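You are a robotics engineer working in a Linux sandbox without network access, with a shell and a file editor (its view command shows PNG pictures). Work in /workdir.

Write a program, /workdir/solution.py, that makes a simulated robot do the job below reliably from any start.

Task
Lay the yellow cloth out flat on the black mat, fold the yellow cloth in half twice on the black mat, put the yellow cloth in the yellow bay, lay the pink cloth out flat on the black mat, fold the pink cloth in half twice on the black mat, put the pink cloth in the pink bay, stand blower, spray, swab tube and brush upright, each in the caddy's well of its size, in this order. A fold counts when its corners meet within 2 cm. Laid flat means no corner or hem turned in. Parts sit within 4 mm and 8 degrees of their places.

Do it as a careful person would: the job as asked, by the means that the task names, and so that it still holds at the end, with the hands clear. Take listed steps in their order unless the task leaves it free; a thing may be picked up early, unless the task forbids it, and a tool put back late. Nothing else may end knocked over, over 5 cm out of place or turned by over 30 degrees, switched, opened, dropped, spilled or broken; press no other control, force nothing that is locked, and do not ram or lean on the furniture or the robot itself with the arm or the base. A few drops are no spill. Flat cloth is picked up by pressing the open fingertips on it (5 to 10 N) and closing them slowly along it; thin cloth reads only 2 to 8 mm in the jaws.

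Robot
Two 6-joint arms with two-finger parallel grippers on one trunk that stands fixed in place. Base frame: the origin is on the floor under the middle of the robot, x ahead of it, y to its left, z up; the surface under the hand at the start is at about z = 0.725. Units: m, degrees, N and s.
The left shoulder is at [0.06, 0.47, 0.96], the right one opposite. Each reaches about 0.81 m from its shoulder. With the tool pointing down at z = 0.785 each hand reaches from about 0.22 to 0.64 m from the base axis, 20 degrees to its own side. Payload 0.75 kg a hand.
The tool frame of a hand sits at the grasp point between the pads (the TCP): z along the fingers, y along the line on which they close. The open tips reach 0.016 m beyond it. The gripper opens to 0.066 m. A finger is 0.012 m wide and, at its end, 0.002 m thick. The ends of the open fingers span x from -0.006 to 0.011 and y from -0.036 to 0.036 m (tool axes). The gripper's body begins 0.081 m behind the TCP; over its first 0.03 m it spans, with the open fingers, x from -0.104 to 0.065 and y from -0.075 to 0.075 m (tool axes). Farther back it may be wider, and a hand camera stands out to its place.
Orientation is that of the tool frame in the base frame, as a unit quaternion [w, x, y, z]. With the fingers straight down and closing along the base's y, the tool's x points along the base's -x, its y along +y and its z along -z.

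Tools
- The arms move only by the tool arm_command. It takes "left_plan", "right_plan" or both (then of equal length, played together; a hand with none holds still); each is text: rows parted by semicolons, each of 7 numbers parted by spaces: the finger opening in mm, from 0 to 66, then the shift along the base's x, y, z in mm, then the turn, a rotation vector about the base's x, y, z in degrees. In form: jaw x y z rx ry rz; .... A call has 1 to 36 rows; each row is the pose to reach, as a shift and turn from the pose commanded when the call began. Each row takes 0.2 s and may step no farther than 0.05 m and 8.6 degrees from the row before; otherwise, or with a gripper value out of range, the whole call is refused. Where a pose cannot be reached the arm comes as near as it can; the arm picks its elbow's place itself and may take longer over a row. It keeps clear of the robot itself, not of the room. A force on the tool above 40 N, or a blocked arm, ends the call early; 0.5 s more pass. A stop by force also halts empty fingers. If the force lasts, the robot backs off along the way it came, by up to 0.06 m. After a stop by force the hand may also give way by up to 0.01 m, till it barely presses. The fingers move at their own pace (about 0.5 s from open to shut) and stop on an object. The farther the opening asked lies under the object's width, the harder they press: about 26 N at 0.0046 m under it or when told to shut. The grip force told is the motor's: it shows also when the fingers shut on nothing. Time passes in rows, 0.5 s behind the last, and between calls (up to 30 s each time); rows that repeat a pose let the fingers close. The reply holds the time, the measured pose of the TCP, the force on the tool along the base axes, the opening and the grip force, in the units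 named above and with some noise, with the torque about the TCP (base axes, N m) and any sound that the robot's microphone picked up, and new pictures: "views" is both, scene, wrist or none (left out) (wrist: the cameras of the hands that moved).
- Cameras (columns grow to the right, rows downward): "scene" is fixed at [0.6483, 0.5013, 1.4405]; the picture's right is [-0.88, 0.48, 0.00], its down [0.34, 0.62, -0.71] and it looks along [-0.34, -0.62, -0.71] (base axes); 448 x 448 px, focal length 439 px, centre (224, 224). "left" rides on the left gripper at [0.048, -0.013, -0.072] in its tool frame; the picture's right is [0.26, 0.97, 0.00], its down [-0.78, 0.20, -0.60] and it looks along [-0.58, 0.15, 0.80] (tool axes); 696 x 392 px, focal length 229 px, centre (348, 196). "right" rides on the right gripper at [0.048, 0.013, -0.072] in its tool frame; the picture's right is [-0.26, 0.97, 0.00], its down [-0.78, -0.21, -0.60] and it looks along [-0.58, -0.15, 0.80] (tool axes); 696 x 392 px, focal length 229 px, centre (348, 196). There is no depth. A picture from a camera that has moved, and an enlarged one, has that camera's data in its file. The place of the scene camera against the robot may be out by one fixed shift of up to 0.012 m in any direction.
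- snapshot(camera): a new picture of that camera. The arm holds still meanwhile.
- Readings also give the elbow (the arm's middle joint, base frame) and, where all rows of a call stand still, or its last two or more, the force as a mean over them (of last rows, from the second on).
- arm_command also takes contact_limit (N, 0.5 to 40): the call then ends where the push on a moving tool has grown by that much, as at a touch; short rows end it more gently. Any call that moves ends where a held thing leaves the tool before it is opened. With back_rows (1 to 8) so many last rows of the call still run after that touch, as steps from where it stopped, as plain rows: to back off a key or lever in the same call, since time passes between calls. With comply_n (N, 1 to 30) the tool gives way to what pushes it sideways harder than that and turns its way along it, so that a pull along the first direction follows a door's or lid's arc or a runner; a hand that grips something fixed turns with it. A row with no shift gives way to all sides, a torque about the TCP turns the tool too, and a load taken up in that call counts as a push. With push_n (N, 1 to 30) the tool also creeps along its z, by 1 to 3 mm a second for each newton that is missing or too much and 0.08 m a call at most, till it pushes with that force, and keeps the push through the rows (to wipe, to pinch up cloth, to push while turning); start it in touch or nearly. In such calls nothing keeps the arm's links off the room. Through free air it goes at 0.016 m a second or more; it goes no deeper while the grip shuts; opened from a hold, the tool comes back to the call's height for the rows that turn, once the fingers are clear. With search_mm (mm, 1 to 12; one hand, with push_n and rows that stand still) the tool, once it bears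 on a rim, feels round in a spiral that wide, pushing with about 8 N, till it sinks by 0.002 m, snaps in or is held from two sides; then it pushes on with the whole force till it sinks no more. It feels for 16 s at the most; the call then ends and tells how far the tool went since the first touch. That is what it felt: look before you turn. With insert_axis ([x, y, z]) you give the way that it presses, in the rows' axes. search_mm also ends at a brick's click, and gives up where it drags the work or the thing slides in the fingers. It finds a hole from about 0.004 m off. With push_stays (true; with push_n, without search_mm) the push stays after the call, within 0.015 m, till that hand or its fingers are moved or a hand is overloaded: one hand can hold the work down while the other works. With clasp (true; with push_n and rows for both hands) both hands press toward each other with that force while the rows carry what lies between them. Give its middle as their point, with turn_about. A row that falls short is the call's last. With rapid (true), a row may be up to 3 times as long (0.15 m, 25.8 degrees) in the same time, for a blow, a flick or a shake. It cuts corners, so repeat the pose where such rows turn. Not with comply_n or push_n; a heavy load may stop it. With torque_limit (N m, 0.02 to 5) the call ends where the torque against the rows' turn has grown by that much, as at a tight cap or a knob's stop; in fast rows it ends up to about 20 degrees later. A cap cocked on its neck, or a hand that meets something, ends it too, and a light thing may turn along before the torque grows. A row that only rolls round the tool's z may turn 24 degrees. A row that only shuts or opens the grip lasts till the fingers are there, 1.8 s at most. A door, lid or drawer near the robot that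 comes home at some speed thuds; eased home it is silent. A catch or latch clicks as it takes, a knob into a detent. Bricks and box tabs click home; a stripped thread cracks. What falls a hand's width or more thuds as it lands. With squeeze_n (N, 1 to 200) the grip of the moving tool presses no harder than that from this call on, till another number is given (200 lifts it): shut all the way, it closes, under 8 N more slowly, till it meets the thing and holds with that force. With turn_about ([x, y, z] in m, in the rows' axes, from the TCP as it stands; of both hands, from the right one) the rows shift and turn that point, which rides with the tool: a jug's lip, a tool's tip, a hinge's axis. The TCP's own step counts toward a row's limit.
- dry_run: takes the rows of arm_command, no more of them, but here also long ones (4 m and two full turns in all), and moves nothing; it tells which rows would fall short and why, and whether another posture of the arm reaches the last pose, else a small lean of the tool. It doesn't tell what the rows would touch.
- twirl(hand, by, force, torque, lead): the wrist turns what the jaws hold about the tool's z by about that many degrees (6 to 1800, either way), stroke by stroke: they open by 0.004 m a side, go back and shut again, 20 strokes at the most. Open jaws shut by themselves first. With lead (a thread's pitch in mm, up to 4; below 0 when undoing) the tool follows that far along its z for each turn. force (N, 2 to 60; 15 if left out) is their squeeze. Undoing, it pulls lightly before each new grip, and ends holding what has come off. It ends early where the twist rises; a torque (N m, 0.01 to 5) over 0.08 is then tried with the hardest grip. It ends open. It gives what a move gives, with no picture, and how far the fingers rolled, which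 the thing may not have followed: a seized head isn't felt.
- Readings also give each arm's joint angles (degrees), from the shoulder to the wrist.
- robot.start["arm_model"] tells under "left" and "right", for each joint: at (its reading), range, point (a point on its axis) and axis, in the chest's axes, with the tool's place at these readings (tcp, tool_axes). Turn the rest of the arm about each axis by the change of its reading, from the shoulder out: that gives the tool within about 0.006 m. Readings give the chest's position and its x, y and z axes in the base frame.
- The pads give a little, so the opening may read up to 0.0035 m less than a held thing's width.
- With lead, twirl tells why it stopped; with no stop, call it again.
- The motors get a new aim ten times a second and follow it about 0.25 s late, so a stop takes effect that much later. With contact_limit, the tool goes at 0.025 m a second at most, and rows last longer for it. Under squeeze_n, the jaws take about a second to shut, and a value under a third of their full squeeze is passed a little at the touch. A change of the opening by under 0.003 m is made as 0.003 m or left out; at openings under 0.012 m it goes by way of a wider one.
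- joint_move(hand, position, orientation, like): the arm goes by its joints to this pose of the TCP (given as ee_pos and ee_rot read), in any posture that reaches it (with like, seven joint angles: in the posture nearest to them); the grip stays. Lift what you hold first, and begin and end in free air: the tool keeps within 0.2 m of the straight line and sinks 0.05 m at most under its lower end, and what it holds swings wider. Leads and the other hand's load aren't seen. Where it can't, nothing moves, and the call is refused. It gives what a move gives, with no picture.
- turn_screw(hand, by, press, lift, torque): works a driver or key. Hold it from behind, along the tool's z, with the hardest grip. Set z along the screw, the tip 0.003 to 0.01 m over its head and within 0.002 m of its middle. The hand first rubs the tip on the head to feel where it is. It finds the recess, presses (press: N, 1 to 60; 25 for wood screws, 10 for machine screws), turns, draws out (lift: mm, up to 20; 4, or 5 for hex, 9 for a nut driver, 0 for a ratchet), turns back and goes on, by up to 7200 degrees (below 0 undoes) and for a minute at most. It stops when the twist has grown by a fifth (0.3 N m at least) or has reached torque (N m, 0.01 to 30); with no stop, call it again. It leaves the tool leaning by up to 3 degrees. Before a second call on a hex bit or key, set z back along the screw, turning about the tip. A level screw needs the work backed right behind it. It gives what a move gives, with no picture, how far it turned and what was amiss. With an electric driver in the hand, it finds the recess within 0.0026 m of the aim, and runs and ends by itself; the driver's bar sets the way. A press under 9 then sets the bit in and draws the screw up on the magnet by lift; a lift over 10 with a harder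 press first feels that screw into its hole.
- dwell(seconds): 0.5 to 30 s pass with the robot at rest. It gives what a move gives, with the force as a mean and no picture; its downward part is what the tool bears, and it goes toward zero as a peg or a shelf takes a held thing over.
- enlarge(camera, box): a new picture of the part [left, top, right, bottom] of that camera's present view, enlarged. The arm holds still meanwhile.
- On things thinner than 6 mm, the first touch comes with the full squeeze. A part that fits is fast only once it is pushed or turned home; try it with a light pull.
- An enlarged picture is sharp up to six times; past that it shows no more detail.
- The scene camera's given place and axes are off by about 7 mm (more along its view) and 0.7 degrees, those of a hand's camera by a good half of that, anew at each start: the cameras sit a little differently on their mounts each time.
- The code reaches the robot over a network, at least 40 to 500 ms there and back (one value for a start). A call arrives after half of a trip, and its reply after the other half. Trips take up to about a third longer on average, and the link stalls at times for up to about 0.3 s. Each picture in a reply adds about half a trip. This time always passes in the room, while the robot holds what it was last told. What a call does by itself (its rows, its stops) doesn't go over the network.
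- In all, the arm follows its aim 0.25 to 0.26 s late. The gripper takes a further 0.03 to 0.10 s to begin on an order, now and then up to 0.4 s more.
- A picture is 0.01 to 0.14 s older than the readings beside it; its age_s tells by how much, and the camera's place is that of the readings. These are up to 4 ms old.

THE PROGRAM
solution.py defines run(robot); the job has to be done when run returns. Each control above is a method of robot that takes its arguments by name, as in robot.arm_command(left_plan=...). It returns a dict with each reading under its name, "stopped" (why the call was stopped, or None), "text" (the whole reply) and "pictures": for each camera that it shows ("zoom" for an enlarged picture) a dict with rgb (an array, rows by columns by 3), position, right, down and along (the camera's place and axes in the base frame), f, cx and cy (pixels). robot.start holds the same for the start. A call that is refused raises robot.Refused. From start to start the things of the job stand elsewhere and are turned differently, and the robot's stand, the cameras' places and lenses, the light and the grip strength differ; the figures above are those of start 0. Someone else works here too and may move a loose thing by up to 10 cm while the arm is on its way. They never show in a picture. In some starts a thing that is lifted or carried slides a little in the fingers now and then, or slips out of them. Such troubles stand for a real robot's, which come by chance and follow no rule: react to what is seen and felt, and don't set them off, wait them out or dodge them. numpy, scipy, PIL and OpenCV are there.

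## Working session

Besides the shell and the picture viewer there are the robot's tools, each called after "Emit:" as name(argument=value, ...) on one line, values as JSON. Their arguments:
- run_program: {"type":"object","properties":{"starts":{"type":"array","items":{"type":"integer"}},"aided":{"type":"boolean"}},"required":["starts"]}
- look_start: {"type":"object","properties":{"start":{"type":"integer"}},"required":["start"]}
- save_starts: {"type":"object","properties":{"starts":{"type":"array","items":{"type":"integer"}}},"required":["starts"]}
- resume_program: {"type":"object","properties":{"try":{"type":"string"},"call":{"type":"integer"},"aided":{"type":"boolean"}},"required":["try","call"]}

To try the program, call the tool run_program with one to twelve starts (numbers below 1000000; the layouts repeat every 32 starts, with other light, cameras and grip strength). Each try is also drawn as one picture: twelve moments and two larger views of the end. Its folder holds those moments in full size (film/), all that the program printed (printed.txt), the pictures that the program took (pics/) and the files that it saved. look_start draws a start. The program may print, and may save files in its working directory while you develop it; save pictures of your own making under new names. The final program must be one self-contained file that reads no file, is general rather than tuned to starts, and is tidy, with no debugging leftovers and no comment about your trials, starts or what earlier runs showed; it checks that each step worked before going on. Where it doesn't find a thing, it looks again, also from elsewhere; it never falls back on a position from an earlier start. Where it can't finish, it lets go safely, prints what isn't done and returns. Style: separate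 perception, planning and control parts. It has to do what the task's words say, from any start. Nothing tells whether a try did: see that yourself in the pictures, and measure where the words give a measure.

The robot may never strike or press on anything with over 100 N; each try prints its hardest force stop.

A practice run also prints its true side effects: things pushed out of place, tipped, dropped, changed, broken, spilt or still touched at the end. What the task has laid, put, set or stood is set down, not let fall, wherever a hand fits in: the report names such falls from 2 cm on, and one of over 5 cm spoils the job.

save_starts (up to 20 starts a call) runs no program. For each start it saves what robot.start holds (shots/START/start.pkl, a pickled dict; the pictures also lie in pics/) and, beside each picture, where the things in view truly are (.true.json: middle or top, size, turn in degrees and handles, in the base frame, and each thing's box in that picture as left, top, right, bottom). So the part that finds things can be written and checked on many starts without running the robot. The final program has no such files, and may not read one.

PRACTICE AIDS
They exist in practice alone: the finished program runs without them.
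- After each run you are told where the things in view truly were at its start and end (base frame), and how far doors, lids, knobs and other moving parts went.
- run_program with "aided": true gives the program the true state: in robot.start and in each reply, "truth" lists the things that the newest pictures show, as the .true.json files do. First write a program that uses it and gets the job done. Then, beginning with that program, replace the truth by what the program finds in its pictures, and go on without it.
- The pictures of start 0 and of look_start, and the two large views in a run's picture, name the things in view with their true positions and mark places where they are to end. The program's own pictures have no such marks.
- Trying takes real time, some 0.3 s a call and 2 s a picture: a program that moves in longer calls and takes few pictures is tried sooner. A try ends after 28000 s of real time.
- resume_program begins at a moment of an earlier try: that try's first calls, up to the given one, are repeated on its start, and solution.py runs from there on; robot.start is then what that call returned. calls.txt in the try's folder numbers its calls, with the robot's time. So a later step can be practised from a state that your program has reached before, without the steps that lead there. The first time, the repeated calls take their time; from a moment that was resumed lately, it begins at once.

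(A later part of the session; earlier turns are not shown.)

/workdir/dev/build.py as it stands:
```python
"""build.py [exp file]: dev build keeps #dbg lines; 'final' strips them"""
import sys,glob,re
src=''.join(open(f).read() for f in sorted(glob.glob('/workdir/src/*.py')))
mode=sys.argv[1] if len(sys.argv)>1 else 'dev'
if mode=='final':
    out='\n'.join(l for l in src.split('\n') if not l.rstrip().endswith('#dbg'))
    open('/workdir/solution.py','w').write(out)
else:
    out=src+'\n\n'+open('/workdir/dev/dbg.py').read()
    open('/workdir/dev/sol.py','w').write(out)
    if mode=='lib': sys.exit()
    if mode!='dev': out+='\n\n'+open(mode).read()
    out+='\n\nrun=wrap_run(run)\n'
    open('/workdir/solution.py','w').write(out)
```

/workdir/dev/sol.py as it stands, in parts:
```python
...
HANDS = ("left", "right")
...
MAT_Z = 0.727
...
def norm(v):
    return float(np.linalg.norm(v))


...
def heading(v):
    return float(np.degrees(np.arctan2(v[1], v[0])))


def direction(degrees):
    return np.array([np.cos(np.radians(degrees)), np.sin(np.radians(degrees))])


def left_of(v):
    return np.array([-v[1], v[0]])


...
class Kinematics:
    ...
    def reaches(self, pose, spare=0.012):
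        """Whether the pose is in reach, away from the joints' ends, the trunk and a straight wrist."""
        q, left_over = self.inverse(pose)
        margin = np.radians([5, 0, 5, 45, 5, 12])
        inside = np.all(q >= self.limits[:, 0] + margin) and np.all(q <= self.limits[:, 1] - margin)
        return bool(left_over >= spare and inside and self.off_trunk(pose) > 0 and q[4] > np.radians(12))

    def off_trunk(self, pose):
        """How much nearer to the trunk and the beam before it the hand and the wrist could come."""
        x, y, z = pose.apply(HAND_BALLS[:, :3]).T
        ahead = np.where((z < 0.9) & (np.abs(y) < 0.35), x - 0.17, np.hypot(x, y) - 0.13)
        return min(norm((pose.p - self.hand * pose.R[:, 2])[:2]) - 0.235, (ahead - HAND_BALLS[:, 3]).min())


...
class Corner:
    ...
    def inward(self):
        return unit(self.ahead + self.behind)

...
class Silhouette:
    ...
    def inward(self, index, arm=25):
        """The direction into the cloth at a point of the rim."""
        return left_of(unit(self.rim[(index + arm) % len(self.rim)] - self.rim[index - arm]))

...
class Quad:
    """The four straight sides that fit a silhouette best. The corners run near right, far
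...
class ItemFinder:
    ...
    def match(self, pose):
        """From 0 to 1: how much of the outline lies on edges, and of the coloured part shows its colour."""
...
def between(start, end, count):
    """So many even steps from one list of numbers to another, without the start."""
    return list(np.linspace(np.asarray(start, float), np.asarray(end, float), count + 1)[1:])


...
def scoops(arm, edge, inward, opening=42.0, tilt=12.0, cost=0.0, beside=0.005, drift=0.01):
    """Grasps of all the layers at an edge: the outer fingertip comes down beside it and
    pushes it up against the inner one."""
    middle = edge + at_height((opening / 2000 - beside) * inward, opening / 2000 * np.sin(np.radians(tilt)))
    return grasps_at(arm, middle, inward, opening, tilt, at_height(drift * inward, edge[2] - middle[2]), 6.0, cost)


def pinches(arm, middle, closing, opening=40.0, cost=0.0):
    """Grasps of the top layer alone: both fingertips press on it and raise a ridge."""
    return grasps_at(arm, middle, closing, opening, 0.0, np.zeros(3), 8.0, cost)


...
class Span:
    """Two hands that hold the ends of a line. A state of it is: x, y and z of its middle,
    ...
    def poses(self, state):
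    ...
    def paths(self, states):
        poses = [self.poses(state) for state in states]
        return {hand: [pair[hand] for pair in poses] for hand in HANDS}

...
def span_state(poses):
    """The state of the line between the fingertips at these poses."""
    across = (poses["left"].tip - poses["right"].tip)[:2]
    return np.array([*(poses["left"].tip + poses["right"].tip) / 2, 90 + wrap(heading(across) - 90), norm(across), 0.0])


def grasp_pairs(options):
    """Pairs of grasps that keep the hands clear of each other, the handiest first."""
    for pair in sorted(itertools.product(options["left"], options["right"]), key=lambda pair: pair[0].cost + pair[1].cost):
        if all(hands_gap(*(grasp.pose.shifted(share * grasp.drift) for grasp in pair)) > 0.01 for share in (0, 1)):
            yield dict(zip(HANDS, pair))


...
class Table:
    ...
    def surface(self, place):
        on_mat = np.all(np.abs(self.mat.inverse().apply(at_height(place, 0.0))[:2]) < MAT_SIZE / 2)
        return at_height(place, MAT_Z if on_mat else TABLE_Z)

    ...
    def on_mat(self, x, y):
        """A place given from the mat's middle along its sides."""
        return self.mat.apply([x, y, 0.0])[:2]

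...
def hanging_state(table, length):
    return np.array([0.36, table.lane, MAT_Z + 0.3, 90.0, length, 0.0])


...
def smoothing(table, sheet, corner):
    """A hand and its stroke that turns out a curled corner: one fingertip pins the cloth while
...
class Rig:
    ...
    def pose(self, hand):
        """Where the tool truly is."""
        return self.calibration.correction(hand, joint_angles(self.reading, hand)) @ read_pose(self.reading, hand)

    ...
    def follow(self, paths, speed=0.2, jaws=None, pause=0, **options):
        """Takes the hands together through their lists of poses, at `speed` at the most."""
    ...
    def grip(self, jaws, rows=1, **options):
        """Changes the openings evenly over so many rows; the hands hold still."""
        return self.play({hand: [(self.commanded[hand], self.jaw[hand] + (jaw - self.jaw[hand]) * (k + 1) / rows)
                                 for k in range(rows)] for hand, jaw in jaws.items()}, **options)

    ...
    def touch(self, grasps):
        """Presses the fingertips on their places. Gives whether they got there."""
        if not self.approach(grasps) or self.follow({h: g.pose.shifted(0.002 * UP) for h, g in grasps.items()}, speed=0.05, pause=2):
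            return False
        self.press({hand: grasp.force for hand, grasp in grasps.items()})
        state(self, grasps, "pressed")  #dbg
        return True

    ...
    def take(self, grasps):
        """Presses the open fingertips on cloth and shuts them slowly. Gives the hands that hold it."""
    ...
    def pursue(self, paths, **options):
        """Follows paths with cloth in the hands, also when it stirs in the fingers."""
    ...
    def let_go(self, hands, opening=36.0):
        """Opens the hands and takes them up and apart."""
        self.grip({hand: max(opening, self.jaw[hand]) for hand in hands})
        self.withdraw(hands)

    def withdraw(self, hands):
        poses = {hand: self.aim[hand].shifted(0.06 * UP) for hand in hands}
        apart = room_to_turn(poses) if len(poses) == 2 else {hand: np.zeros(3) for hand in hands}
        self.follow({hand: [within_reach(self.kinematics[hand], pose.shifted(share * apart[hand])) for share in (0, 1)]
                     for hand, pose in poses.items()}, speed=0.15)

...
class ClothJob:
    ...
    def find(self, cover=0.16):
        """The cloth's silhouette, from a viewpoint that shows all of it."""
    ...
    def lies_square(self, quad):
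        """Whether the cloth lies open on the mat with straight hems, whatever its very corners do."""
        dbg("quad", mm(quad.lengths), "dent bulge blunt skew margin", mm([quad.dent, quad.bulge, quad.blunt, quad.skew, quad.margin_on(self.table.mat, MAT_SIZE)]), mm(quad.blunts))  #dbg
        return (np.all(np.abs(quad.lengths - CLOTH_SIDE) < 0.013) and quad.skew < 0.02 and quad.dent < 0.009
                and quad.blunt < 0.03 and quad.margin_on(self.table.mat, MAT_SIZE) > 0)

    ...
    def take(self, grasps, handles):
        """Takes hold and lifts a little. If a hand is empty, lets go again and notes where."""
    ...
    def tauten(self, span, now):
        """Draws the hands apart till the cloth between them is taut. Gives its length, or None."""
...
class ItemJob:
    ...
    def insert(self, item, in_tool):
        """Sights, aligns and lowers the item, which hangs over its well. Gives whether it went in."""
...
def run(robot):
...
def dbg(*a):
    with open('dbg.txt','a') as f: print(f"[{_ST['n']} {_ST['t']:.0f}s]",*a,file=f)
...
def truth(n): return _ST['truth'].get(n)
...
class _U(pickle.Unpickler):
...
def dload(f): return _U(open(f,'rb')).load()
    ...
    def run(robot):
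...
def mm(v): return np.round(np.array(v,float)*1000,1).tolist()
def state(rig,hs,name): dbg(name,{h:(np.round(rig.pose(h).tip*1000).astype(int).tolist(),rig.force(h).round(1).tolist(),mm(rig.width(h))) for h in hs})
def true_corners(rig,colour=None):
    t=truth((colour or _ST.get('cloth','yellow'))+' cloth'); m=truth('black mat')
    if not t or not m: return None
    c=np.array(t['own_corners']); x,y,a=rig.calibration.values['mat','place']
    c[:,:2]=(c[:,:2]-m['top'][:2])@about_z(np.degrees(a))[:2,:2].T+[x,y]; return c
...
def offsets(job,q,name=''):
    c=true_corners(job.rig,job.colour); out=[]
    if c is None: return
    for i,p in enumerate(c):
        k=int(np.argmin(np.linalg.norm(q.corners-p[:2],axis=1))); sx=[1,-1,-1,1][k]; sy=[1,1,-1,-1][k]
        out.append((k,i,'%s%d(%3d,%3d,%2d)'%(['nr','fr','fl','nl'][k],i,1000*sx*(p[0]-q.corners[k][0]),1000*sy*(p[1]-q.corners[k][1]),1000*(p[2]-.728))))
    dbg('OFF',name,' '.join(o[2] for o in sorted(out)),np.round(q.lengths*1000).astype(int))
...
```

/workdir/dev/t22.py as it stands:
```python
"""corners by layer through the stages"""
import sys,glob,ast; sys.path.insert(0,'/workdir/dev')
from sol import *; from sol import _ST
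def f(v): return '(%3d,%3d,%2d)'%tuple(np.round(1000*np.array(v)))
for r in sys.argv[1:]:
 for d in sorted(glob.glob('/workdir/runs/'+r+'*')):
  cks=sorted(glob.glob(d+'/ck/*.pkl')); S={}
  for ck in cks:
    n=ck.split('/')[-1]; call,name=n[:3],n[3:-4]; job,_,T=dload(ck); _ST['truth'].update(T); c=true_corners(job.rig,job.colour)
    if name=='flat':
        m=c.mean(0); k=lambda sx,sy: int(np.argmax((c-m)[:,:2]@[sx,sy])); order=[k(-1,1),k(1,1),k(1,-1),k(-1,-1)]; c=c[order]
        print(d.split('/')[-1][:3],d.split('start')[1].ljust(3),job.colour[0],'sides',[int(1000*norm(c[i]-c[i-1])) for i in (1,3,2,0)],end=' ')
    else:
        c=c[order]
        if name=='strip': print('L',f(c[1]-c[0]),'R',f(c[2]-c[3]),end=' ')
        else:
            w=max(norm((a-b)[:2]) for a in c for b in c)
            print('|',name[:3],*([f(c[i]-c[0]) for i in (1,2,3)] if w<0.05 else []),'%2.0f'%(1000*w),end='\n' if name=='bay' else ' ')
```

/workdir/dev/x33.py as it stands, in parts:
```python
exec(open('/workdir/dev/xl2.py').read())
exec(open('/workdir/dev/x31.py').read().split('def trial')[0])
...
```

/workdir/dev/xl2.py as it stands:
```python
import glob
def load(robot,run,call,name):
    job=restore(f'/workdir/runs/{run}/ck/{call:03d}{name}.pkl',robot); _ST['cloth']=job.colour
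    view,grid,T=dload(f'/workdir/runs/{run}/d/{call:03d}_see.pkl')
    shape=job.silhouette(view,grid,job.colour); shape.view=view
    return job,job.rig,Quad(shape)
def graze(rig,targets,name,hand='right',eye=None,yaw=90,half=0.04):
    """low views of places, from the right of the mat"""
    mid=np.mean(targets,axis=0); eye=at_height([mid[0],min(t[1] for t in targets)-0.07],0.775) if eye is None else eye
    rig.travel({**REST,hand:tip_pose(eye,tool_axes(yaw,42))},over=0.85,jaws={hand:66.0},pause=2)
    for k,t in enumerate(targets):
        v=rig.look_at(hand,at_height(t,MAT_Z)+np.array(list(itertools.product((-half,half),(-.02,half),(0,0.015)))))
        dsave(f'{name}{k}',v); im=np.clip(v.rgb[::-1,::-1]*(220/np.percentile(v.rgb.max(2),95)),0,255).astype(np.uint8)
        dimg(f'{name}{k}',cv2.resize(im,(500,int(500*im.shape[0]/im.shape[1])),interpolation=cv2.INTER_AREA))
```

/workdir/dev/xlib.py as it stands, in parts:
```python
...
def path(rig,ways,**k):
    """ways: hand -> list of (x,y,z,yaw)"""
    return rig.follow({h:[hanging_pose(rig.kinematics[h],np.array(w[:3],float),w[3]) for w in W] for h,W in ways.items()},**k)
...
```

```bash
cd /workdir; for s in 500 503 504 506 510 511; do echo == $s; grep -E "taut neat|OFF|MISSED|SET DOWN|UNFIN|\] drag|STOP" runs/065_start$s/dbg.txt | sed -E "s/ \{'left.*//; s/ \{'right.*//" | cut -c1-135 | awk '{ if ($3=="taut") printf "%s%s ", ($5=="True"?"N":"o"),""; else if ($3=="drag") printf "d "; else if ($3=="MISSED") printf "M "; else print }'; done
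```

```text
== 500
o M M o M d [159 268s] STOP stopped in row 3 (right hand): the held thing left the tool; the commanded pose is now the measured one time: 268.4
M o o o N o N [283 486s] OFF ridged nr1( 16, 14, 9) fr2(  5,  4, 4) fl3(  8, 13,20) nl0( 12,  0, 0) [264 258 235 257]
N [310 535s] UNFINISHED the yellow cloth could not be laid flat
== 503
o o o o N [155 271s] OFF ridged nr0( -2, -1, 9) fr3(  2,  1, 0) fl2(  6,  2, 2) nl1( 11, 15, 0) [243 258 259 253]
[166 290s] OFF before nr0(  8,  5,11) fr3(  1,  3, 0) fl2(  5,  0, 2) nl1(  8, 10, 0) [247 259 256 251]
[174 302s] OFF square nr0(  8,  5,12) fr3(  1,  3, 0) fl2(  5,  0, 2) nl1(  1,  4, 0) [249 259 259 253]
N [197 342s] OFF ridged nr0(  0, -1, 1) fr3(  2,  2, 0) fl2(  5,  0, 2) nl1(  3,  5, 0) [242 258 246 255]
o M M M N N o N [344 602s] UNFINISHED the yellow cloth could not be laid flat
== 504
o o o o o o N N o N [249 505s] OFF ridged nr3(  5, 12,12) fr0(  2,  1, 6) fl1( 39, 18,12) nl2( -6,  5, 0) [254 258 239 255]
N [281 570s] OFF ridged nr0( -6,  0, 3) fr3( 12,  8, 0) fl2(  3,  4,13) nl1( 20, 13, 6) [256 257 251 255]
[293 592s] OFF before nr0( -7,  0, 2) fr3( 12,  9, 0) fl2(  3,  4,13) nl1( 19, 14, 6) [257 257 249 256]
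[303 611s] OFF before nr0( -6,  0, 2) fr3(  9,  4, 0) fl2(  3,  4,13) nl1( 19, 14, 6) [257 257 249 256]
[315 632s] OFF square nr0( -7,  0, 2) fr3(  8,  4, 0) fl2(  0,  4,13) nl1( 21, 12, 2) [255 257 249 256]
o N [356 713s] OFF ridged nr3( -4, 11,10) fr0(  3,  0, 8) fl1( 29, 18, 5) nl2(  0,  0, 0) [241 255 243 259]
N [383 769s] UNFINISHED the yellow cloth could not be laid flat
== 506
o N [93 154s] OFF ridged nr1(  0,  4, 0) fr0(  8,  2, 0) fl3(  9,  1, 0) nl2( -7,  2, 0) [253 256 244 256]
M M o M N o N [226 388s] OFF ridged nr3( -2,  6, 0) fr0(  4,  1, 0) fl1(  3,  5,11) nl2(  9,  5, 0) [234 259 226 258]
N M o N [315 538s] OFF ridged nr3( -7,  3, 0) fr0(  5,  0, 0) fl1(  4,  4, 3) nl2(-10,  6, 9) [240 259 245 258]
o [345 588s] UNFINISHED the yellow cloth could not be laid flat
== 510
[49 87s] STOP None time: 87.3
o o M N [124 224s] OFF ridged nr1(  6,  7, 0) fr0(  4,  1, 4) fl3(  2,  1, 0) nl2(-16,  3, 0) [248 258 232 252]
N [152 279s] OFF ridged nr1(  3,  5, 0) fr0(  4,  1, 4) fl3(  2,  2, 0) nl2( -8,  0, 0) [239 257 240 258]
o N [201 372s] OFF ridged nr0(  0,  7, 6) fr1( 29, 12,12) fl2(  7,  0,13) nl3(  3,  3, 0) [239 257 236 256]
N [236 436s] OFF ridged nr0( -3,  6, 5) fr1( 30, 12,12) fl2(  6,  1,13) nl3(  1,  0, 0) [231 259 231 255]
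o N [284 527s] OFF ridged nr1(  5,  8, 0) fr0( 12,  3, 5) fl3( 11,  0,12) nl2( -9,  0, 0) [242 257 236 259]
M N [328 609s] OFF ridged nr1(  4,  5, 3) fr0( 12,  2, 5) fl3( 12,  1,12) nl2( -6,  0, 1) [244 258 238 259]
o N [376 699s] UNFINISHED the yellow cloth could not be laid flat
== 511
d [69 115s] STOP stopped in row 3 (left hand): the held thing left the tool; the commanded pose is now the measured one time: 115.3
M o o o d o o o o o o d o [296 523s] UNFINISHED the yellow cloth could not be laid flat
```

```bash
cd /workdir; for s in 500 501 502 503 504 505 506 507 508 509 510 511; do grep -A4 "OFF ridged" runs/065_start$s/dbg.txt | grep -E "ridged|quad|pressed" | sed -E "s/OFF ridged .*\) \[/R [/; s/ dent bulge blunt skew margin//; s/\.[0-9]//g" | tr '\n' ' ' | sed -E "s/\[[0-9]+ [0-9]+s\] quad/->/g; s/ (\[[0-9]+) [0-9]+s\] R/\n$s \1/g" | cut -c1-150; echo; done; python3 dev/t22.py 065
```

```text
[283 486s] R [264 258 235 257] -> [264, 259, 237, 253] [5, 2, 13, 8, 9] [13, 5, 7, 5] 

[110 210s] R [232 257 250 260] -> [241, 256, 253, 260] [8, 2, 7, 7, 21] [5, 3, 3, 7]
501 [370 [244 258 255 257] -> [246, 258, 252, 256] [3, 2, 7, 10, 21] [6, 4, 4, 7] 

[150 302s] R [257 259 259 256] -> [256, 259, 258, 258] [4, 2, 9, 0, 17] [0, 3, 9, 2] 

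[155 271s] R [243 258 259 253] -> [247, 258, 255, 251] [8, 2, 13, 0, 11] [5, 4, 3, 13]
503 [197 [242 258 246 255] -> [239, 261, 256, 251] [7, 11, 3, 2, 15] [1, 2, 3, 2] 

[249 505s] R [254 258 239 255] -> [255, 258, 238, 252] [14, 18, 23, 9, 17] [12, 2, 23, 0]
504 [281 [256 257 251 255] -> [256, 257, 248, 256] [4, 6, 13, 0, 4] [0, 12, 2, 13]
504 [356 [241 255 243 259] -> [242, 256, 242, 256] [13, 8, 22, 6, 20] [1, 1, 22, 0] 

[149 284s] R [247 236 242 262] -> [240, 236, 247, 253] [6, 5, 10, 8, 24] [4, 2, 6, 10]
505 [181 [248 238 249 261] -> [249, 238, 249, 260] [9, 4, 20, 9, 21] [3, 2, 3, 20] 

[93 154s] R [253 256 244 256] -> [255, 255, 247, 254] [9, 7, 5, 7, 14] [5, 4, 4, 0]
506 [226 [234 259 226 258] -> [246, 260, 223, 255] [4, 4, 7, 11, 29] [7, 3, 1, 4]
506 [315 [240 259 245 258] -> [240, 259, 249, 261] [2, 5, 4, 10, 17] [1, 2, 3, 4] 

[242 418s] R [248 256 244 258] -> [250, 256, 241, 256] [6, 4, 5, 3, 23] [3, 5, 1, 4] -> [250, 256, 241, 256] [6, 4, 5, 3, 23] [3, 5, 1, 4]
507 [364 [246 256 249 258] -> [249, 255, 245, 258] [3, 2, 5, 7, 20] [1, 5, 5, 3] -> [249, 255, 245, 258] [3, 2, 5, 7, 20] [1, 5, 5, 3]
507 [662 [257 255 247 257] -> [256, 254, 248, 256] [5, 7, 6, 17, 16] [2, 6, 4, 2] -> [256, 254, 248, 256] [5, 7, 6, 17, 16] [2, 6, 4, 2] 

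[150 293s] R [245 253 225 258] -> [249, 251, 224, 260] [5, 4, 19, 21, 8] [0, 1, 1, 19]
508 [289 [251 256 245 256] -> [247, 254, 249, 255] [6, 6, 16, 0, 19] [3, 9, 2, 16]
508 [342 [243 255 252 256] -> [248, 254, 249, 257] [4, 2, 17, 0, 21] [2, 5, 2, 17] 

[259 478s] R [245 244 240 249] -> [251, 245, 240, 250] [6, 6, 12, 11, 21] [10, 8, 12, 5]
509 [291 [245 253 239 250] -> [246, 254, 241, 249] [4, 6, 14, 9, 22] [5, 3, 14, 0]
509 [354 [247 253 251 255] -> [248, 254, 247, 251] [6, 5, 8, 19, 17] [2, 8, 0, 4]
509 [634 [247 256 263 257] -> [246, 256, 262, 255] [5, 3, 8, 22, 7] [0, 8, 6, 5]
509 [665 [248 256 263 258] -> [244, 255, 264, 257] [6, 3, 7, 24, 5] [0, 7, 7, 5]
509 [717 [253 259 255 257] -> [252, 259, 254, 253] [8, 2, 5, 17, 18] [3, 5, 2, 5] -> [252, 259, 254, 253] [8, 2, 5, 17, 18] [3, 5, 2, 5] 

[124 224s] R [248 258 232 252] -> [247, 258, 236, 253] [12, 19, 7, 1, -4] [7, 2, 3, 0]
510 [152 [239 257 240 258] -> [240, 257, 238, 255] [4, 9, 5, 6, 16] [5, 3, 3, 1]
510 [201 [239 257 236 256] -> [241, 257, 240, 256] [8, 5, 15, 2, 16] [15, 11, 0, 5]
510 [236 [231 259 231 255] -> [230, 258, 234, 255] [8, 6, 12, 6, 16] [7, 12, 1, 2]
510 [284 [242 257 236 259] -> [241, 257, 232, 258] [2, 11, 10, 9, 13] [8, 10, 2, 2]
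510 [328 [244 258 238 259] -> [240, 258, 240, 257] [4, 3, 10, 15, 23] [3, 10, 2, 0] 


065 501 y sides [255, 241, 254, 247] L ( -2, -4, 7) R (-21, -9, 4) | pac ( -3, -3, 5) (-17,  1, 7) (  7,-12, 4) 27 | bay ( -3, -5, 6) (-17, -4, 8) ( 16,-28, 0) 41
065 501 p sides [250, 235, 256, 245] L (  7,-17, 1) R (-31,-17,17) | pac 64 | bay 54
065 502 y sides [249, 253, 250, 257] L ( -7, -6,24) R (  5,  4, 6) | pac ( -1, -1, 2) (  5, 23, 0) (  0, 16,16) 25 | bay ( -2, -1, 2) (  2, 15, 0) ( -2,  6,18) 16
065 507 y sides [238, 249, 252, 252] L (  4, -3, 3) R (  2,  0, 1) 065 507 y sides [240, 245, 254, 254] L (  2, -1, 2) R (  2,  4, 0) | pac (  1,  0, 2) (  3,  9,18) (  2,  7,16)  9 | bay (  0,  0, 2) ( -4, -4,21) (  0, -8,10)  8
065 507 p sides [246, 252, 241, 254] L (  1,  2, 4) R ( -1, 15,20) | pac ( -3,  7, 0) (  5,  2, 4) ( -5,  3,32) 10 | bay ( -2,  2, 0) (  2, -2, 7) ( -3,-14,31) 16
065 508 y sides [244, 248, 247, 239] L ( -3,  5,20) R (  7,  8, 4) | pac ( -1,  4, 1) (  8,  8,16) (  2, 11,17) 11 | bay ( -1,  0, 9) (  7, -6,19) (  8,-10,15) 13
065 509 y sides [233, 239, 251, 239] L (  3, 17,20) R ( 22,  1,25) | pac (  9, 17, 4) ( -1, 36, 0) ( -6, 27,36) 36 | bay ( -5,  7, 6) (-12, 25, 0) ( -9,  1,34) 28
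065 509 p sides [249, 237, 253, 234] L (  0, 10,18) R (-13,  5,18) | pac ( -2, 11,16) (-38,-21, 4) ( -4,  6,36) 48 | bay 52
```

```bash
cd /workdir; cat dev/crop.py; ls runs/065_start510/d | grep see | tr '\n' ' '; ls runs/065_start506/d | grep see | tr '\n' ' '; python3 dev/build.py lib;  HALF=0.15 python3 dev/crop.py 0.8 4 065_start510/d/152_see 065_start510/d/163_see 065_start510/d/236_see 065_start510/d/247_see 065_start506/d/226_see 065_start506/d/237_see 065_start506/d/315_see 065_start506/d/326_see
```

```text
"""crop.py mm_per_px cols pkl... : rectified crops around the cloth"""
import sys,glob; sys.path.insert(0,'/workdir/dev')
from sol import *
step=float(sys.argv[1]); cols=int(sys.argv[2]); ims=[]; half=float(os.environ.get('HALF',0.15))
for a in sys.argv[3:]:
  for f in sorted(glob.glob('/workdir/runs/'+a+'*.pkl')):
    z,g,T=dload(f)[:3]; best=None
    for col in ('yellow','pink'):
        S=cloth_silhouette(z,col,g)
        if S and (best is None or norm(S.centre-(g.low+g.high)/2)<norm(best.centre-(g.low+g.high)/2)): best=S; colour=col
    G=Grid(best.centre-half,best.centre+half,step/1000); im,k=G.sample(z,z.rgb,CLOTH_Z); n=int(2000*half/step)-1
    im=np.clip(im*(200/np.percentile(im.max(2)[G.sample(z,colour_strength(z.rgb,colour),CLOTH_Z)[0]>0.2],80)),0,255).astype(np.uint8)
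    t=T.get(colour+' cloth')
    if t:
        c=np.array(t['own_corners']); x,y,a=z.calibration.values['mat','place']; c[:,:2]=(c[:,:2]-T['black mat']['top'][:2])@about_z(np.degrees(a))[:2,:2].T+[x,y]
        for p in c: u=G.cells(p)[::-1].round().astype(int); cv2.circle(im,tuple(map(int,u)),3,(0,255,0),1); cv2.putText(im,'%d'%round(1000*p[2]-727),tuple(map(int,u+[-14,-4])),0,0.4,(0,255,255),1)
    cv2.putText(im,f.split('_start')[1].replace('/d/',' ')[:-4]+(' %.2f'%t['lies_open'] if t else ''),(2,12),0,0.45,(0,255,255),1); ims.append(im[:n,:n])
while len(ims)%cols: ims.append(ims[0]*0)
cv2.imwrite('/workdir/view/a.png',np.vstack([np.hstack(ims[i:i+cols]) for i in range(0,len(ims),cols)])[...,::-1])
044_see.pkl 070_see.pkl 091_see.pkl 106_see.pkl 124_see.pkl 134_see.pkl 152_see.pkl 163_see.pkl 179_see.pkl 201_see.pkl 216_see.pkl 236_see.pkl 245_see.pkl 265_see.pkl 284_see.pkl 295_see.pkl 310_see.pkl 328_see.pkl 339_see.pkl 355_see.pkl 044_see.pkl 068_see.pkl 093_see.pkl 104_see.pkl 119_see.pkl 134_see.pkl 154_see.pkl 166_see.pkl 186_see.pkl 206_see.pkl 226_see.pkl 237_see.pkl 260_see.pkl 275_see.pkl 296_see.pkl 315_see.pkl 327_see.pkl 
```

```bash
cd /workdir; HALF=0.15 python3 dev/crop.py 0.8 4 065_start510/d/152_see 065_start510/d/163_see 065_start510/d/236_see 065_start510/d/245_see 065_start506/d/226_see 065_start506/d/237_see 065_start506/d/315_see 065_start506/d/327_see
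```

```text
(no output)
```

View /workdir/view/a.png

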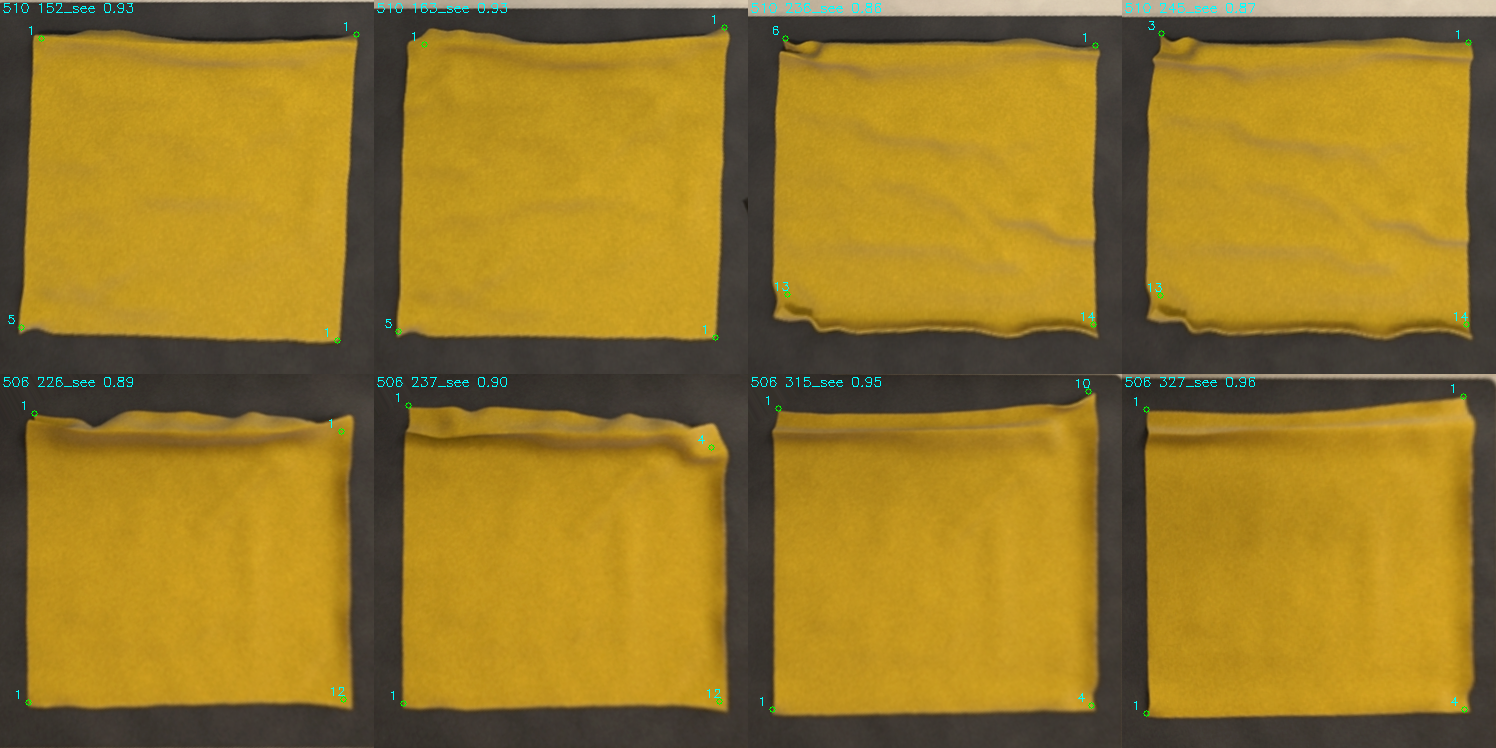

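```bash
cd /workdir; grep -h "real time" runs/065*/dbg.txt | cut -c1-50 | tr '\n' ';'; echo; python3 - <<'E'
import glob,re,subprocess,os
out=[]
for d in sorted(glob.glob('/workdir/runs/065*')):
    L=open(d+'/dbg.txt').read().split('\n'); hem=False; want=False
    for l in L:
        if 'spread merit' in l: hem='hem True' in l
        if 'taut neat False' in l and hem: want=True
        m=re.match(r'\[(\d+) .*\] see',l)
        if m and want: out.append('%s/d/%03d_see'%(d.split('/')[-1],int(m.group(1)))); want=False
print(len(out),out)
subprocess.run(['python3','dev/crop.py','1.1','5']+out[:15],env={**os.environ,'HALF':'0.165'})
E
```

```text
[310 535s] real time 1576 cpu 26;[455 882s] real time 2042 cpu 31;[520 1057s] real time 2390 cpu 33;[344 602s] real time 1771 cpu 32;[383 769s] real time 2123 cpu 31;[345 653s] real time 1784 cpu 26;[345 588s] real time 1654 cpu 31;[720 1271s] real time 2804 cpu 40;[659 1250s] real time 2849 cpu 41;[774 1436s] real time 3120 cpu 41;[376 699s] real time 1839 cpu 29;[296 523s] real time 1717 cpu 28;
25 ['065_start501/d/267_see', '065_start502/d/388_see', '065_start502/d/502_see', '065_start503/d/226_see', '065_start503/d/325_see', '065_start504/d/227_see', '065_start504/d/336_see', '065_start505/d/207_see', '065_start505/d/231_see', '065_start506/d/296_see', '065_start507/d/140_see', '065_start507/d/212_see', '065_start507/d/477_see', '065_start507/d/519_see', '065_start507/d/582_see', '065_start507/d/619_see', '065_start508/d/204_see', '065_start508/d/229_see', '065_start509/d/336_see', '065_start509/d/593_see', '065_start509/d/695_see', '065_start510/d/179_see', '065_start510/d/265_see', '065_start510/d/355_see', '065_start511/d/170_see']
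```

View /workdir/view/a.png

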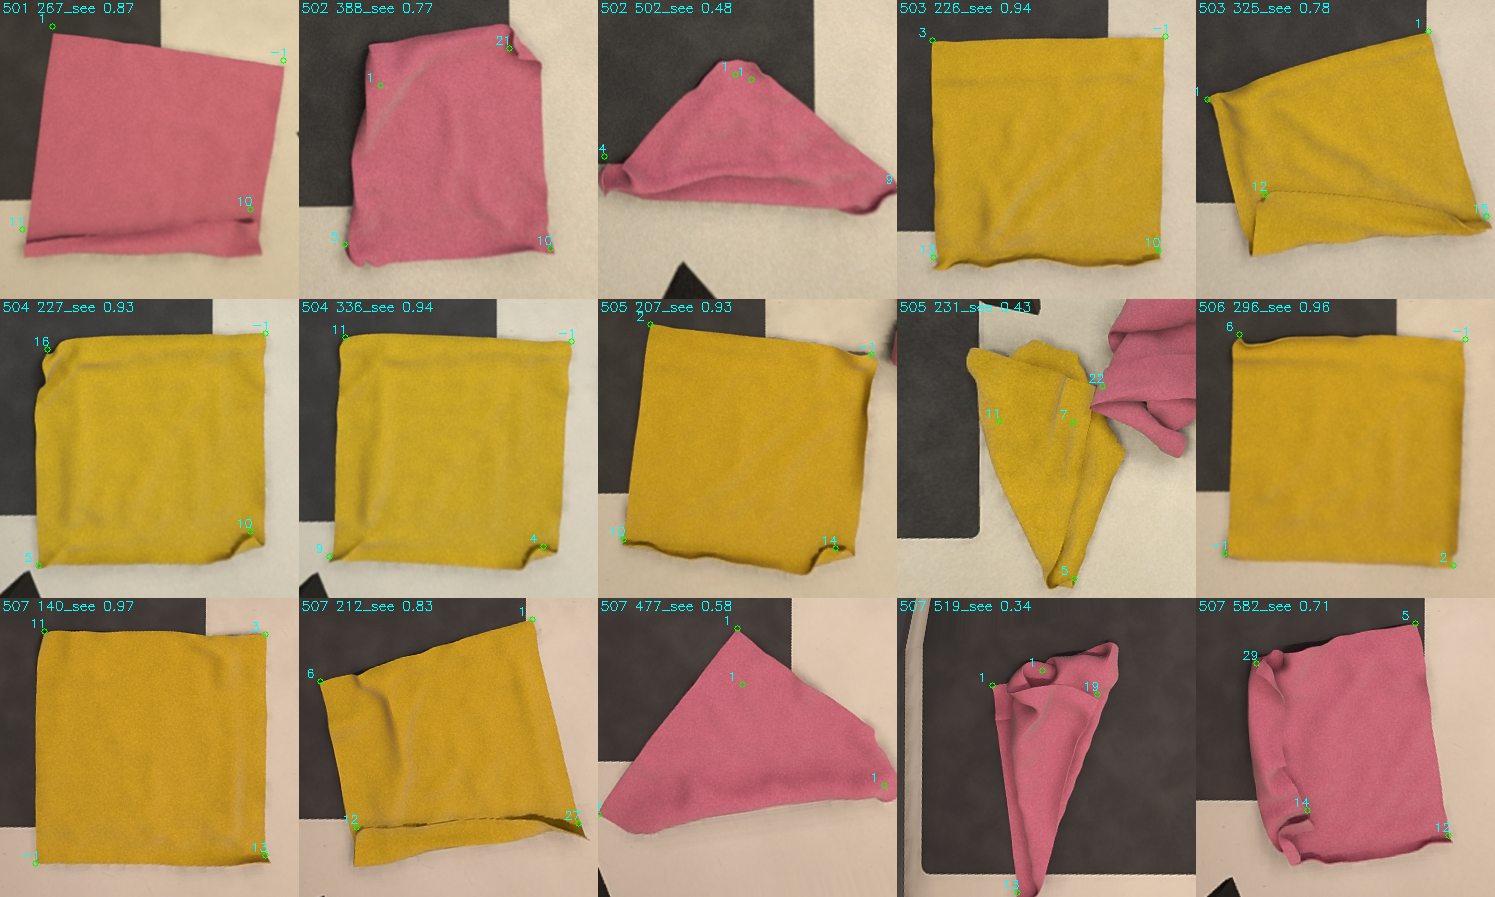

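```bash
cd /workdir; python3 - <<'E'
import sys,glob,pickle; sys.path.insert(0,'/workdir/dev')
from sol import *
import collections
lay=collections.Counter()
for f in sorted(glob.glob('shots/*/pics/*scene*.true.json'))[:60]:
    import json; T=json.load(open(f)); T=T.get('things',T) if isinstance(T,dict) else T
    m=[t for t in T if t['name']=='black mat']
    if m and int(f.split('/')[1])<32: lay[tuple(m[0]['top'][:2])]+=1
print(lay)
job,_,_=dload(glob.glob('runs/065_start507/ck/*flat.pkl')[0]); arms=job.table.arms
for tw in ({'left':-90,'right':90},{'left':90,'right':-90},{'left':90,'right':90},{'left':-90,'right':-90},{'left':0,'right':0},{'left':180,'right':0},{'left':0,'right':180}):
  pass
for l in open('runs/065_start507/dbg.txt'):
    if '] spread {' in l or 'fold1' in l: print(l.strip()[:110])
span=Span(arms,{'left':0,'right':0})
for tw in ({'left':0,'right':0},{'left':180,'right':0},{'left':-180,'right':0}):
 span=Span(arms,tw); print(tw)
 for y in (-0.075,-0.125):
  for x,z in ((0.21,0.28),(0.24,0.27),(0.27,0.26),(0.3,0.23),(0.5,0.03),(0.53,0.016),(0.55,0.016),(0.57,0.016),(0.59,0.016)):
    P=span.poses([x,y,MAT_Z+z,90,0.212,0])
    print('  ',y,x,z,{h:(int(np.degrees(np.arccos(-p.R[2,2]))),np.round(p.R[:2,2],2).tolist(),arms[h].reaches(p,0.008),round(arms[h].off_trunk(p),3)) for h,p in P.items()})
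 break
E
```

```text
Counter({(0.45, -0.1): 24, (0.4, -0.1): 3, (0.4, -0.15): 3, (0.45, -0.15): 1})
[56 89s] spread {'left': 'yaw -34 lean 23', 'right': 'yaw 60 lean 34'}
[81 133s] spread {'left': 'yaw -18 lean 28', 'right': 'yaw 17 lean 28'}
[102 174s] spread {'left': 'yaw -16 lean 23', 'right': 'yaw 93 lean 23'}
[121 209s] spread {'left': 'yaw -86 lean 17', 'right': 'yaw 94 lean 17'}
[140 241s] spread {'left': 'yaw -87 lean 17', 'right': 'yaw 90 lean 17'}
[152 262s] spread {'left': 'yaw -85 lean 12', 'right': 'yaw 95 lean 17'}
[172 296s] spread {'left': 'yaw -86 lean 17', 'right': 'yaw 94 lean 12'}
[195 336s] spread {'left': 'yaw -90 lean 17', 'right': 'yaw 74 lean 12'}
[212 366s] spread {'left': 'yaw -75 lean 17', 'right': 'yaw 102 lean 17'}
[223 385s] spread {'left': 'yaw -82 lean 17', 'right': 'yaw 114 lean 17'}
[253 437s] fold1 {'left': 'yaw -91 lean 8', 'right': 'yaw 89 lean 12'}
[312 531s] spread {'left': 'yaw -47 lean 20', 'right': 'yaw 40 lean 0'}
[327 561s] spread {'left': 'yaw -63 lean 8', 'right': 'yaw 31 lean 0'}
[344 597s] spread {'left': 'yaw -101 lean 17', 'right': 'yaw 89 lean 12'}
[373 649s] fold1 {'left': 'yaw -90 lean 8', 'right': 'yaw 91 lean 12'}
[444 777s] spread {'left': 'yaw -90 lean 12', 'right': 'yaw 66 lean 12'}
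[457 799s] spread {'left': 'yaw -68 lean 12', 'right': 'yaw 71 lean 12'}
[477 832s] spread {'left': 'yaw -40 lean 16', 'right': 'yaw 13 lean 40'}
[498 879s] spread {'left': 'yaw -95 lean 17', 'right': 'yaw 91 lean 17'}
[519 913s] spread {'left': 'yaw -67 lean 20', 'right': 'yaw 12 lean 14'}
[541 953s] spread {'left': 'yaw -43 lean 17', 'right': 'yaw 82 lean 30'}
[562 988s] spread {'left': 'yaw -111 lean 27', 'right': 'yaw 97 lean 27'}
[598 1054s] spread {'left': 'yaw -99 lean 12', 'right': 'yaw 53 lean 12'}
[619 1088s] spread {'left': 'yaw -46 lean 28', 'right': 'yaw 33 lean 24'}
[642 1132s] spread {'left': 'yaw -103 lean 12', 'right': 'yaw 76 lean 17'}
[673 1185s] fold1 {'left': 'yaw -88 lean 4', 'right': 'yaw 92 lean 12'}
{'left': 0, 'right': 0}
   -0.075 0.21 0.28 {'left': (0, [0.0, 0.0], False, -0.023), 'right': (0, [0.0, 0.0], True, 0.042)}
   -0.075 0.24 0.27 {'left': (0, [0.0, 0.0], True, 0.007), 'right': (0, [0.0, 0.0], True, 0.066)}
   -0.075 0.27 0.26 {'left': (0, [0.0, 0.0], True, 0.037), 'right': (0, [0.0, 0.0], True, 0.09)}
   -0.075 0.3 0.23 {'left': (0, [0.0, 0.0], True, 0.067), 'right': (0, [0.0, 0.0], True, 0.115)}
   -0.075 0.5 0.03 {'left': (11, [0.15, -0.15], True, np.float64(0.228)), 'right': (0, [0.0, 0.0], True, np.float64(0.245))}
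   -0.075 0.53 0.016 {'left': (18, [0.23, -0.21], True, np.float64(0.25)), 'right': (0, [0.0, 0.0], True, np.float64(0.275))}
   -0.075 0.55 0.016 {'left': (21, [0.28, -0.25], True, 0.262), 'right': (0, [0.0, 0.0], True, np.float64(0.295))}
   -0.075 0.57 0.016 {'left': (27, [0.36, -0.31], True, 0.268), 'right': (1, [0.03, 0.02], True, np.float64(0.312))}
   -0.075 0.59 0.016 {'left': (32, [0.41, -0.34], True, 0.278), 'right': (6, [0.09, 0.05], True, np.float64(0.325))}
   -0.125 0.21 0.28 {'left': (0, [0.0, 0.0], False, -0.024), 'right': (0, [0.0, 0.0], True, 0.077)}
   -0.125 0.24 0.27 {'left': (0, [0.0, 0.0], True, 0.006), 'right': (0, [0.0, 0.0], True, 0.098)}
   -0.125 0.27 0.26 {'left': (0, [0.0, 0.0], True, 0.036), 'right': (0, [0.0, 0.0], True, 0.12)}
   -0.125 0.3 0.23 {'left': (0, [0.0, 0.0], True, 0.066), 'right': (0, [0.0, 0.0], True, 0.144)}
   -0.125 0.5 0.03 {'left': (21, [0.25, -0.28], True, 0.213), 'right': (0, [0.0, 0.0], True, np.float64(0.245))}
   -0.125 0.53 0.016 {'left': (29, [0.35, -0.36], True, 0.224), 'right': (0, [0.0, 0.0], True, np.float64(0.275))}
   -0.125 0.55 0.016 {'left': (34, [0.4, -0.4], True, 0.234), 'right': (0, [0.0, 0.0], True, np.float64(0.295))}
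   -0.125 0.57 0.016 {'left': (40, [0.46, -0.44], True, 0.241), 'right': (0, [0.0, 0.0], True, np.float64(0.315))}
   -0.125 0.59 0.016 {'left': (49, [0.56, -0.52], False, 0.243), 'right': (0, [0.0, 0.0], True, np.float64(0.335))}
```

```bash
cd /workdir; cat > dev/xl3.py <<'E'
exec(open('/workdir/dev/xl2.py').read())
def sides(job,name):
    c=true_corners(job.rig); dbg(name,[int(1000*norm(c[i]-c[i-1])) for i in range(4)],truth(job.colour+' cloth')['lies_open'])
def look(job,name):
    sheet=Quad(job.find()); offsets(job,sheet,name); dbg('  blunts',mm(sheet.blunts),'dent',mm(sheet.dent),'centre',mm(sheet.centre-job.table.mat.p[:2]),'open',truth(job.colour+' cloth')['lies_open']); return sheet
def out_mat_lay(table,length,hang):
    bearing=heading(table.mat.R[:,1]); c=max(-0.018,0.415-table.mat.p[0]); x0=c-0.127
    ways=[[*table.on_mat(max(x,0.25-table.mat.p[0]),0.025),MAT_Z+z,bearing,length,0.0] for x,z in ((x0-0.05,hang+0.07),(x0-0.038,hang+0.034),(x0+0.012,hang+0.008),(x0+hang,0.016))]
    return [np.array(w) for w in ways[:-1]]+between(*ways[-2:],6)
def cycle(job,sheet,depth=None,opening=36.0,sweep=((0.03,0.002),(0.04,0.05)),gap=18.0):
    rig=job.rig; table=job.table; inward=sheet.inward(3); opts={}
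    for hand,k,s in (('left',3,2),('right',0,0)):
        p=sheet.corners[k]+0.021*sheet.inward(s); a=table.arms[hand]
        opts[hand]=pinches(a,table.surface(p+depth*inward),inward,opening) if depth else scoops(a,table.surface(p),inward)
    G=next(grasp_pairs(opts)); b=heading(-sheet.sides[3]); span=Span(table.arms,{h:G[h].yaw-b for h in HANDS})
    if len(rig.take(G))<2: dbg('MISSED'); rig.let_go(HANDS); return
    now=span_state({h:rig.pose(h) for h in HANDS}); hang=0.254-(depth or 0.013)-0.013
    up=hanging_state(table,now[4]); rig.pursue(span.paths(between(now,up,3)))
    L=job.tauten(span,up) or 0.21
    start,*lay=out_mat_lay(table,L,hang)
    rig.pursue(span.paths(between([*up[:4],L,0.0],start,3)),pause=3); rig.pursue(span.paths(lay),speed=0.15,pause=1); state(rig,HANDS,'laid')
    rig.grip({h:gap for h in HANDS}); on=np.array([*-left_of(direction(lay[-1][3])),0,0,0,0])
    rig.follow(span.paths([lay[-1]+r*on+[0,0,z,0,0,0] for r,z in sweep]),speed=0.08); rig.withdraw(HANDS)
    job.expected=table.on_mat(-0.018,0.025)
def iron(job,sheet,corners=(1,2)):
    rig=job.rig
    for k in corners:
        hand,stroke=smoothing(job.table,sheet,k)
        if rig.touch({hand:stroke}): rig.stroke({hand:stroke},64.0,[*np.linspace(0.125,1,8),1.0])
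        rig.withdraw([hand])
E
cat > dev/x35.py <<'E'
exec(open('/workdir/dev/xl3.py').read())
def run(robot):
    job,rig,sheet=load(robot,'057_start403',155,'flat'); job.neat_lays=0
    for depth,sweep in ((None,((0.035,0.0),(0.045,0.05))),(0.036,((0.03,0.0),(0.06,-0.004),(0.07,0.05))),(None,((0.035,0.0),(0.045,0.05))),(0.036,((0.03,0.0),(0.06,-0.004),(0.07,0.05)))):
        cycle(job,sheet,depth,sweep=sweep); sheet=look(job,'laid %s'%depth)
        iron(job,sheet); sheet=look(job,'ironed')
E
python3 dev/build.py dev/x35.py
```

```text
(no output)
```

Emit:
resume_program(try="057_start403", call=155, aided=true)

```text
start 403: the program ran to its end; ended at 557 s after 168 calls; force stops 0; side effects: none; picture: runs/066_start403/film.png
truly, at the start (base frame, m): yellow cloth middle [0.483, 0.14, 0.74], its own corners [[0.381, 0.099, 0.726], [0.451, 0.147, 0.726], [0.557, 0.076, 0.727], [0.478, 0.23, 0.727]], 29% lying open; black mat top [0.45, -0.1, 0.727], turned -90.0 degrees; yellow bay top [0.396, -0.37, 0.729], turned -90.0 degrees; pink cloth middle [0.42, 0.263, 0.741], its own corners [[0.429, 0.337, 0.726], [0.504, 0.282, 0.726], [0.403, 0.32, 0.729], [0.329, 0.294, 0.726]], 27% lying open; pink bay top [0.564, -0.37, 0.729], turned -90.0 degrees; air blower middle [0.517, -0.611, 0.777], turned -146.0 degrees; screen spray middle [0.415, -0.595, 0.777], turned 68.0 degrees; swab tube middle [0.66, -0.566, 0.764], turned -39.0 degrees; dusting brush middle [0.524, -0.548, 0.769], turned -63.0 degrees; cleaning caddy middle [0.48, -0.396, 0.739], turned -90.0 degrees
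truly, at the end (base frame, m): yellow cloth middle [0.436, -0.083, 0.73], its own corners [[0.333, -0.225, 0.73], [0.303, 0.026, 0.728], [0.525, 0.063, 0.742], [0.473, -0.186, 0.729]], 83% lying open; black mat top [0.45, -0.1, 0.727], turned -90.0 degrees; yellow bay top [0.396, -0.37, 0.729], turned -90.0 degrees; pink cloth middle [0.42, 0.263, 0.741], its own corners [[0.429, 0.337, 0.726], [0.504, 0.282, 0.726], [0.403, 0.32, 0.729], [0.329, 0.294, 0.726]], 27% lying open; pink bay top [0.564, -0.37, 0.729], turned -90.0 degrees; air blower middle [0.517, -0.611, 0.777], turned -146.0 degrees; screen spray middle [0.415, -0.595, 0.777], turned 68.0 degrees; swab tube middle [0.66, -0.566, 0.764], turned -39.0 degrees; dusting brush middle [0.524, -0.548, 0.769], turned -63.0 degrees; array drive middle [0.365, 0.473, 0.783], turned -90.0 degrees; array drive middle [0.365, 0.501, 0.783], turned -90.0 degrees; array drive middle [0.365, 0.529, 0.783], turned -90.0 degrees; array drive middle [0.365, 0.557, 0.783], turned -90.0 degrees; drive rack middle [0.365, 0.515, 0.74], turned -90.0 degrees; memory module middle [0.484, 0.459, 0.748], turned -90.0 degrees; controller card middle [0.518, 0.538, 0.76], turned -90.0 degrees
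```

```bash
cd /workdir; grep -E "OFF|blunts|laid|MISS|STOP|Error" runs/066*/dbg.txt | cut -c1-170; HALF=0.16 python3 dev/crop.py 0.86 4 '066_start403/d/*_see'
```

```text
[167 283s] MISSED
[171 290s] OFF laid None nr3(  3,  3, 1) fr0(  4,  2, 0) fl1(  3, -1, 2) nl2(  6,  1, 0) [249 256 258 256]
[171 290s]   blunts [4.8, 5.2, 2.4, 7.2] dent 5.4 centre [-1.0, -6.1] open 0.96
[196 330s] OFF ironed nr3(  2,  2, 1) fr0(  2,  2, 0) fl1(  4, -1, 2) nl2(  6,  1, 0) [247 254 260 257]
[196 330s]   blunts [4.4, 3.5, 2.7, 7.6] dent 5.9 centre [-1.3, -7.5] open 0.96
[212 363s] laid {'left': ([505, 33, 742], [-5.2, 4.3, 1.4], 2.6), 'right': ([504, -186, 741], [-2.8, -2.0, 1.5], 2.6)}
[217 373s] OFF laid 0.036 nr0(  0,  1, 4) fr3( 33,  7, 2) fl2( 31,  0, 2) nl1(  1,  0, 0) [210 264 235 251]
[217 373s]   blunts [2.5, 1.0, 0.7, 2.4] dent 2.5 centre [-29.7, 17.2] open 0.86
[235 403s] OFF ironed nr0(  0,  3, 4) fr3( 37,  6, 2) fl2( 18, -5,12) nl1(  2, -1, 0) [215 255 234 254]
[235 403s]   blunts [3.6, 0.8, 2.9, 2.9] dent 2.8 centre [-28.3, 17.6] open 0.86
[251 432s] laid {'left': ([526, 32, 740], [0.3, -1.2, 0.2], 1.7), 'right': ([523, -188, 737], [-3.5, -1.8, 0.6], 1.7)}
[256 440s] OFF laid None nr3(  6,  5, 0) fr0(  3,  1, 1) fl1(  0,  0, 4) nl2(  3,  0,-2) [241 257 254 262]
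[256 440s]   blunts [1.9, 3.0, 2.1, 5.8] dent 2.3 centre [-29.9, 28.6] open 0.96
[280 480s] OFF ironed nr3(  5,  4, 0) fr0(  4,  3, 1) fl1(  1,  0, 4) nl2(  6,  0,-2) [240 257 260 260]
[280 480s]   blunts [2.1, 3.8, 0.8, 8.8] dent 3.5 centre [-30.3, 27.2] open 0.96
[295 511s] laid {'left': ([505, 38, 739], [-1.2, -0.2, 0.1], 2.6), 'right': ([501, -191, 740], [-2.9, -1.8, 0.3], 2.6)}
[300 520s] OFF laid 0.036 nr0( -1,  1, 4) fr3( 42, 12, 2) fl2( 31, -1, 2) nl1(  0, -1, 0) [191 266 239 251]
[300 520s]   blunts [0.6, 1.1, 1.5, 1.1] dent 2.7 centre [-26.1, 12.2] open 0.83
[323 557s] OFF ironed nr0(  0,  2, 2) fr3( 57, 16, 1) fl2( 13, -6,14) nl1(  1, -1, 0) [199 259 239 254]
[323 557s]   blunts [2.4, 3.4, 4.2, 1.9] dent 5.1 centre [-23.7, 13.6] open 0.83
```

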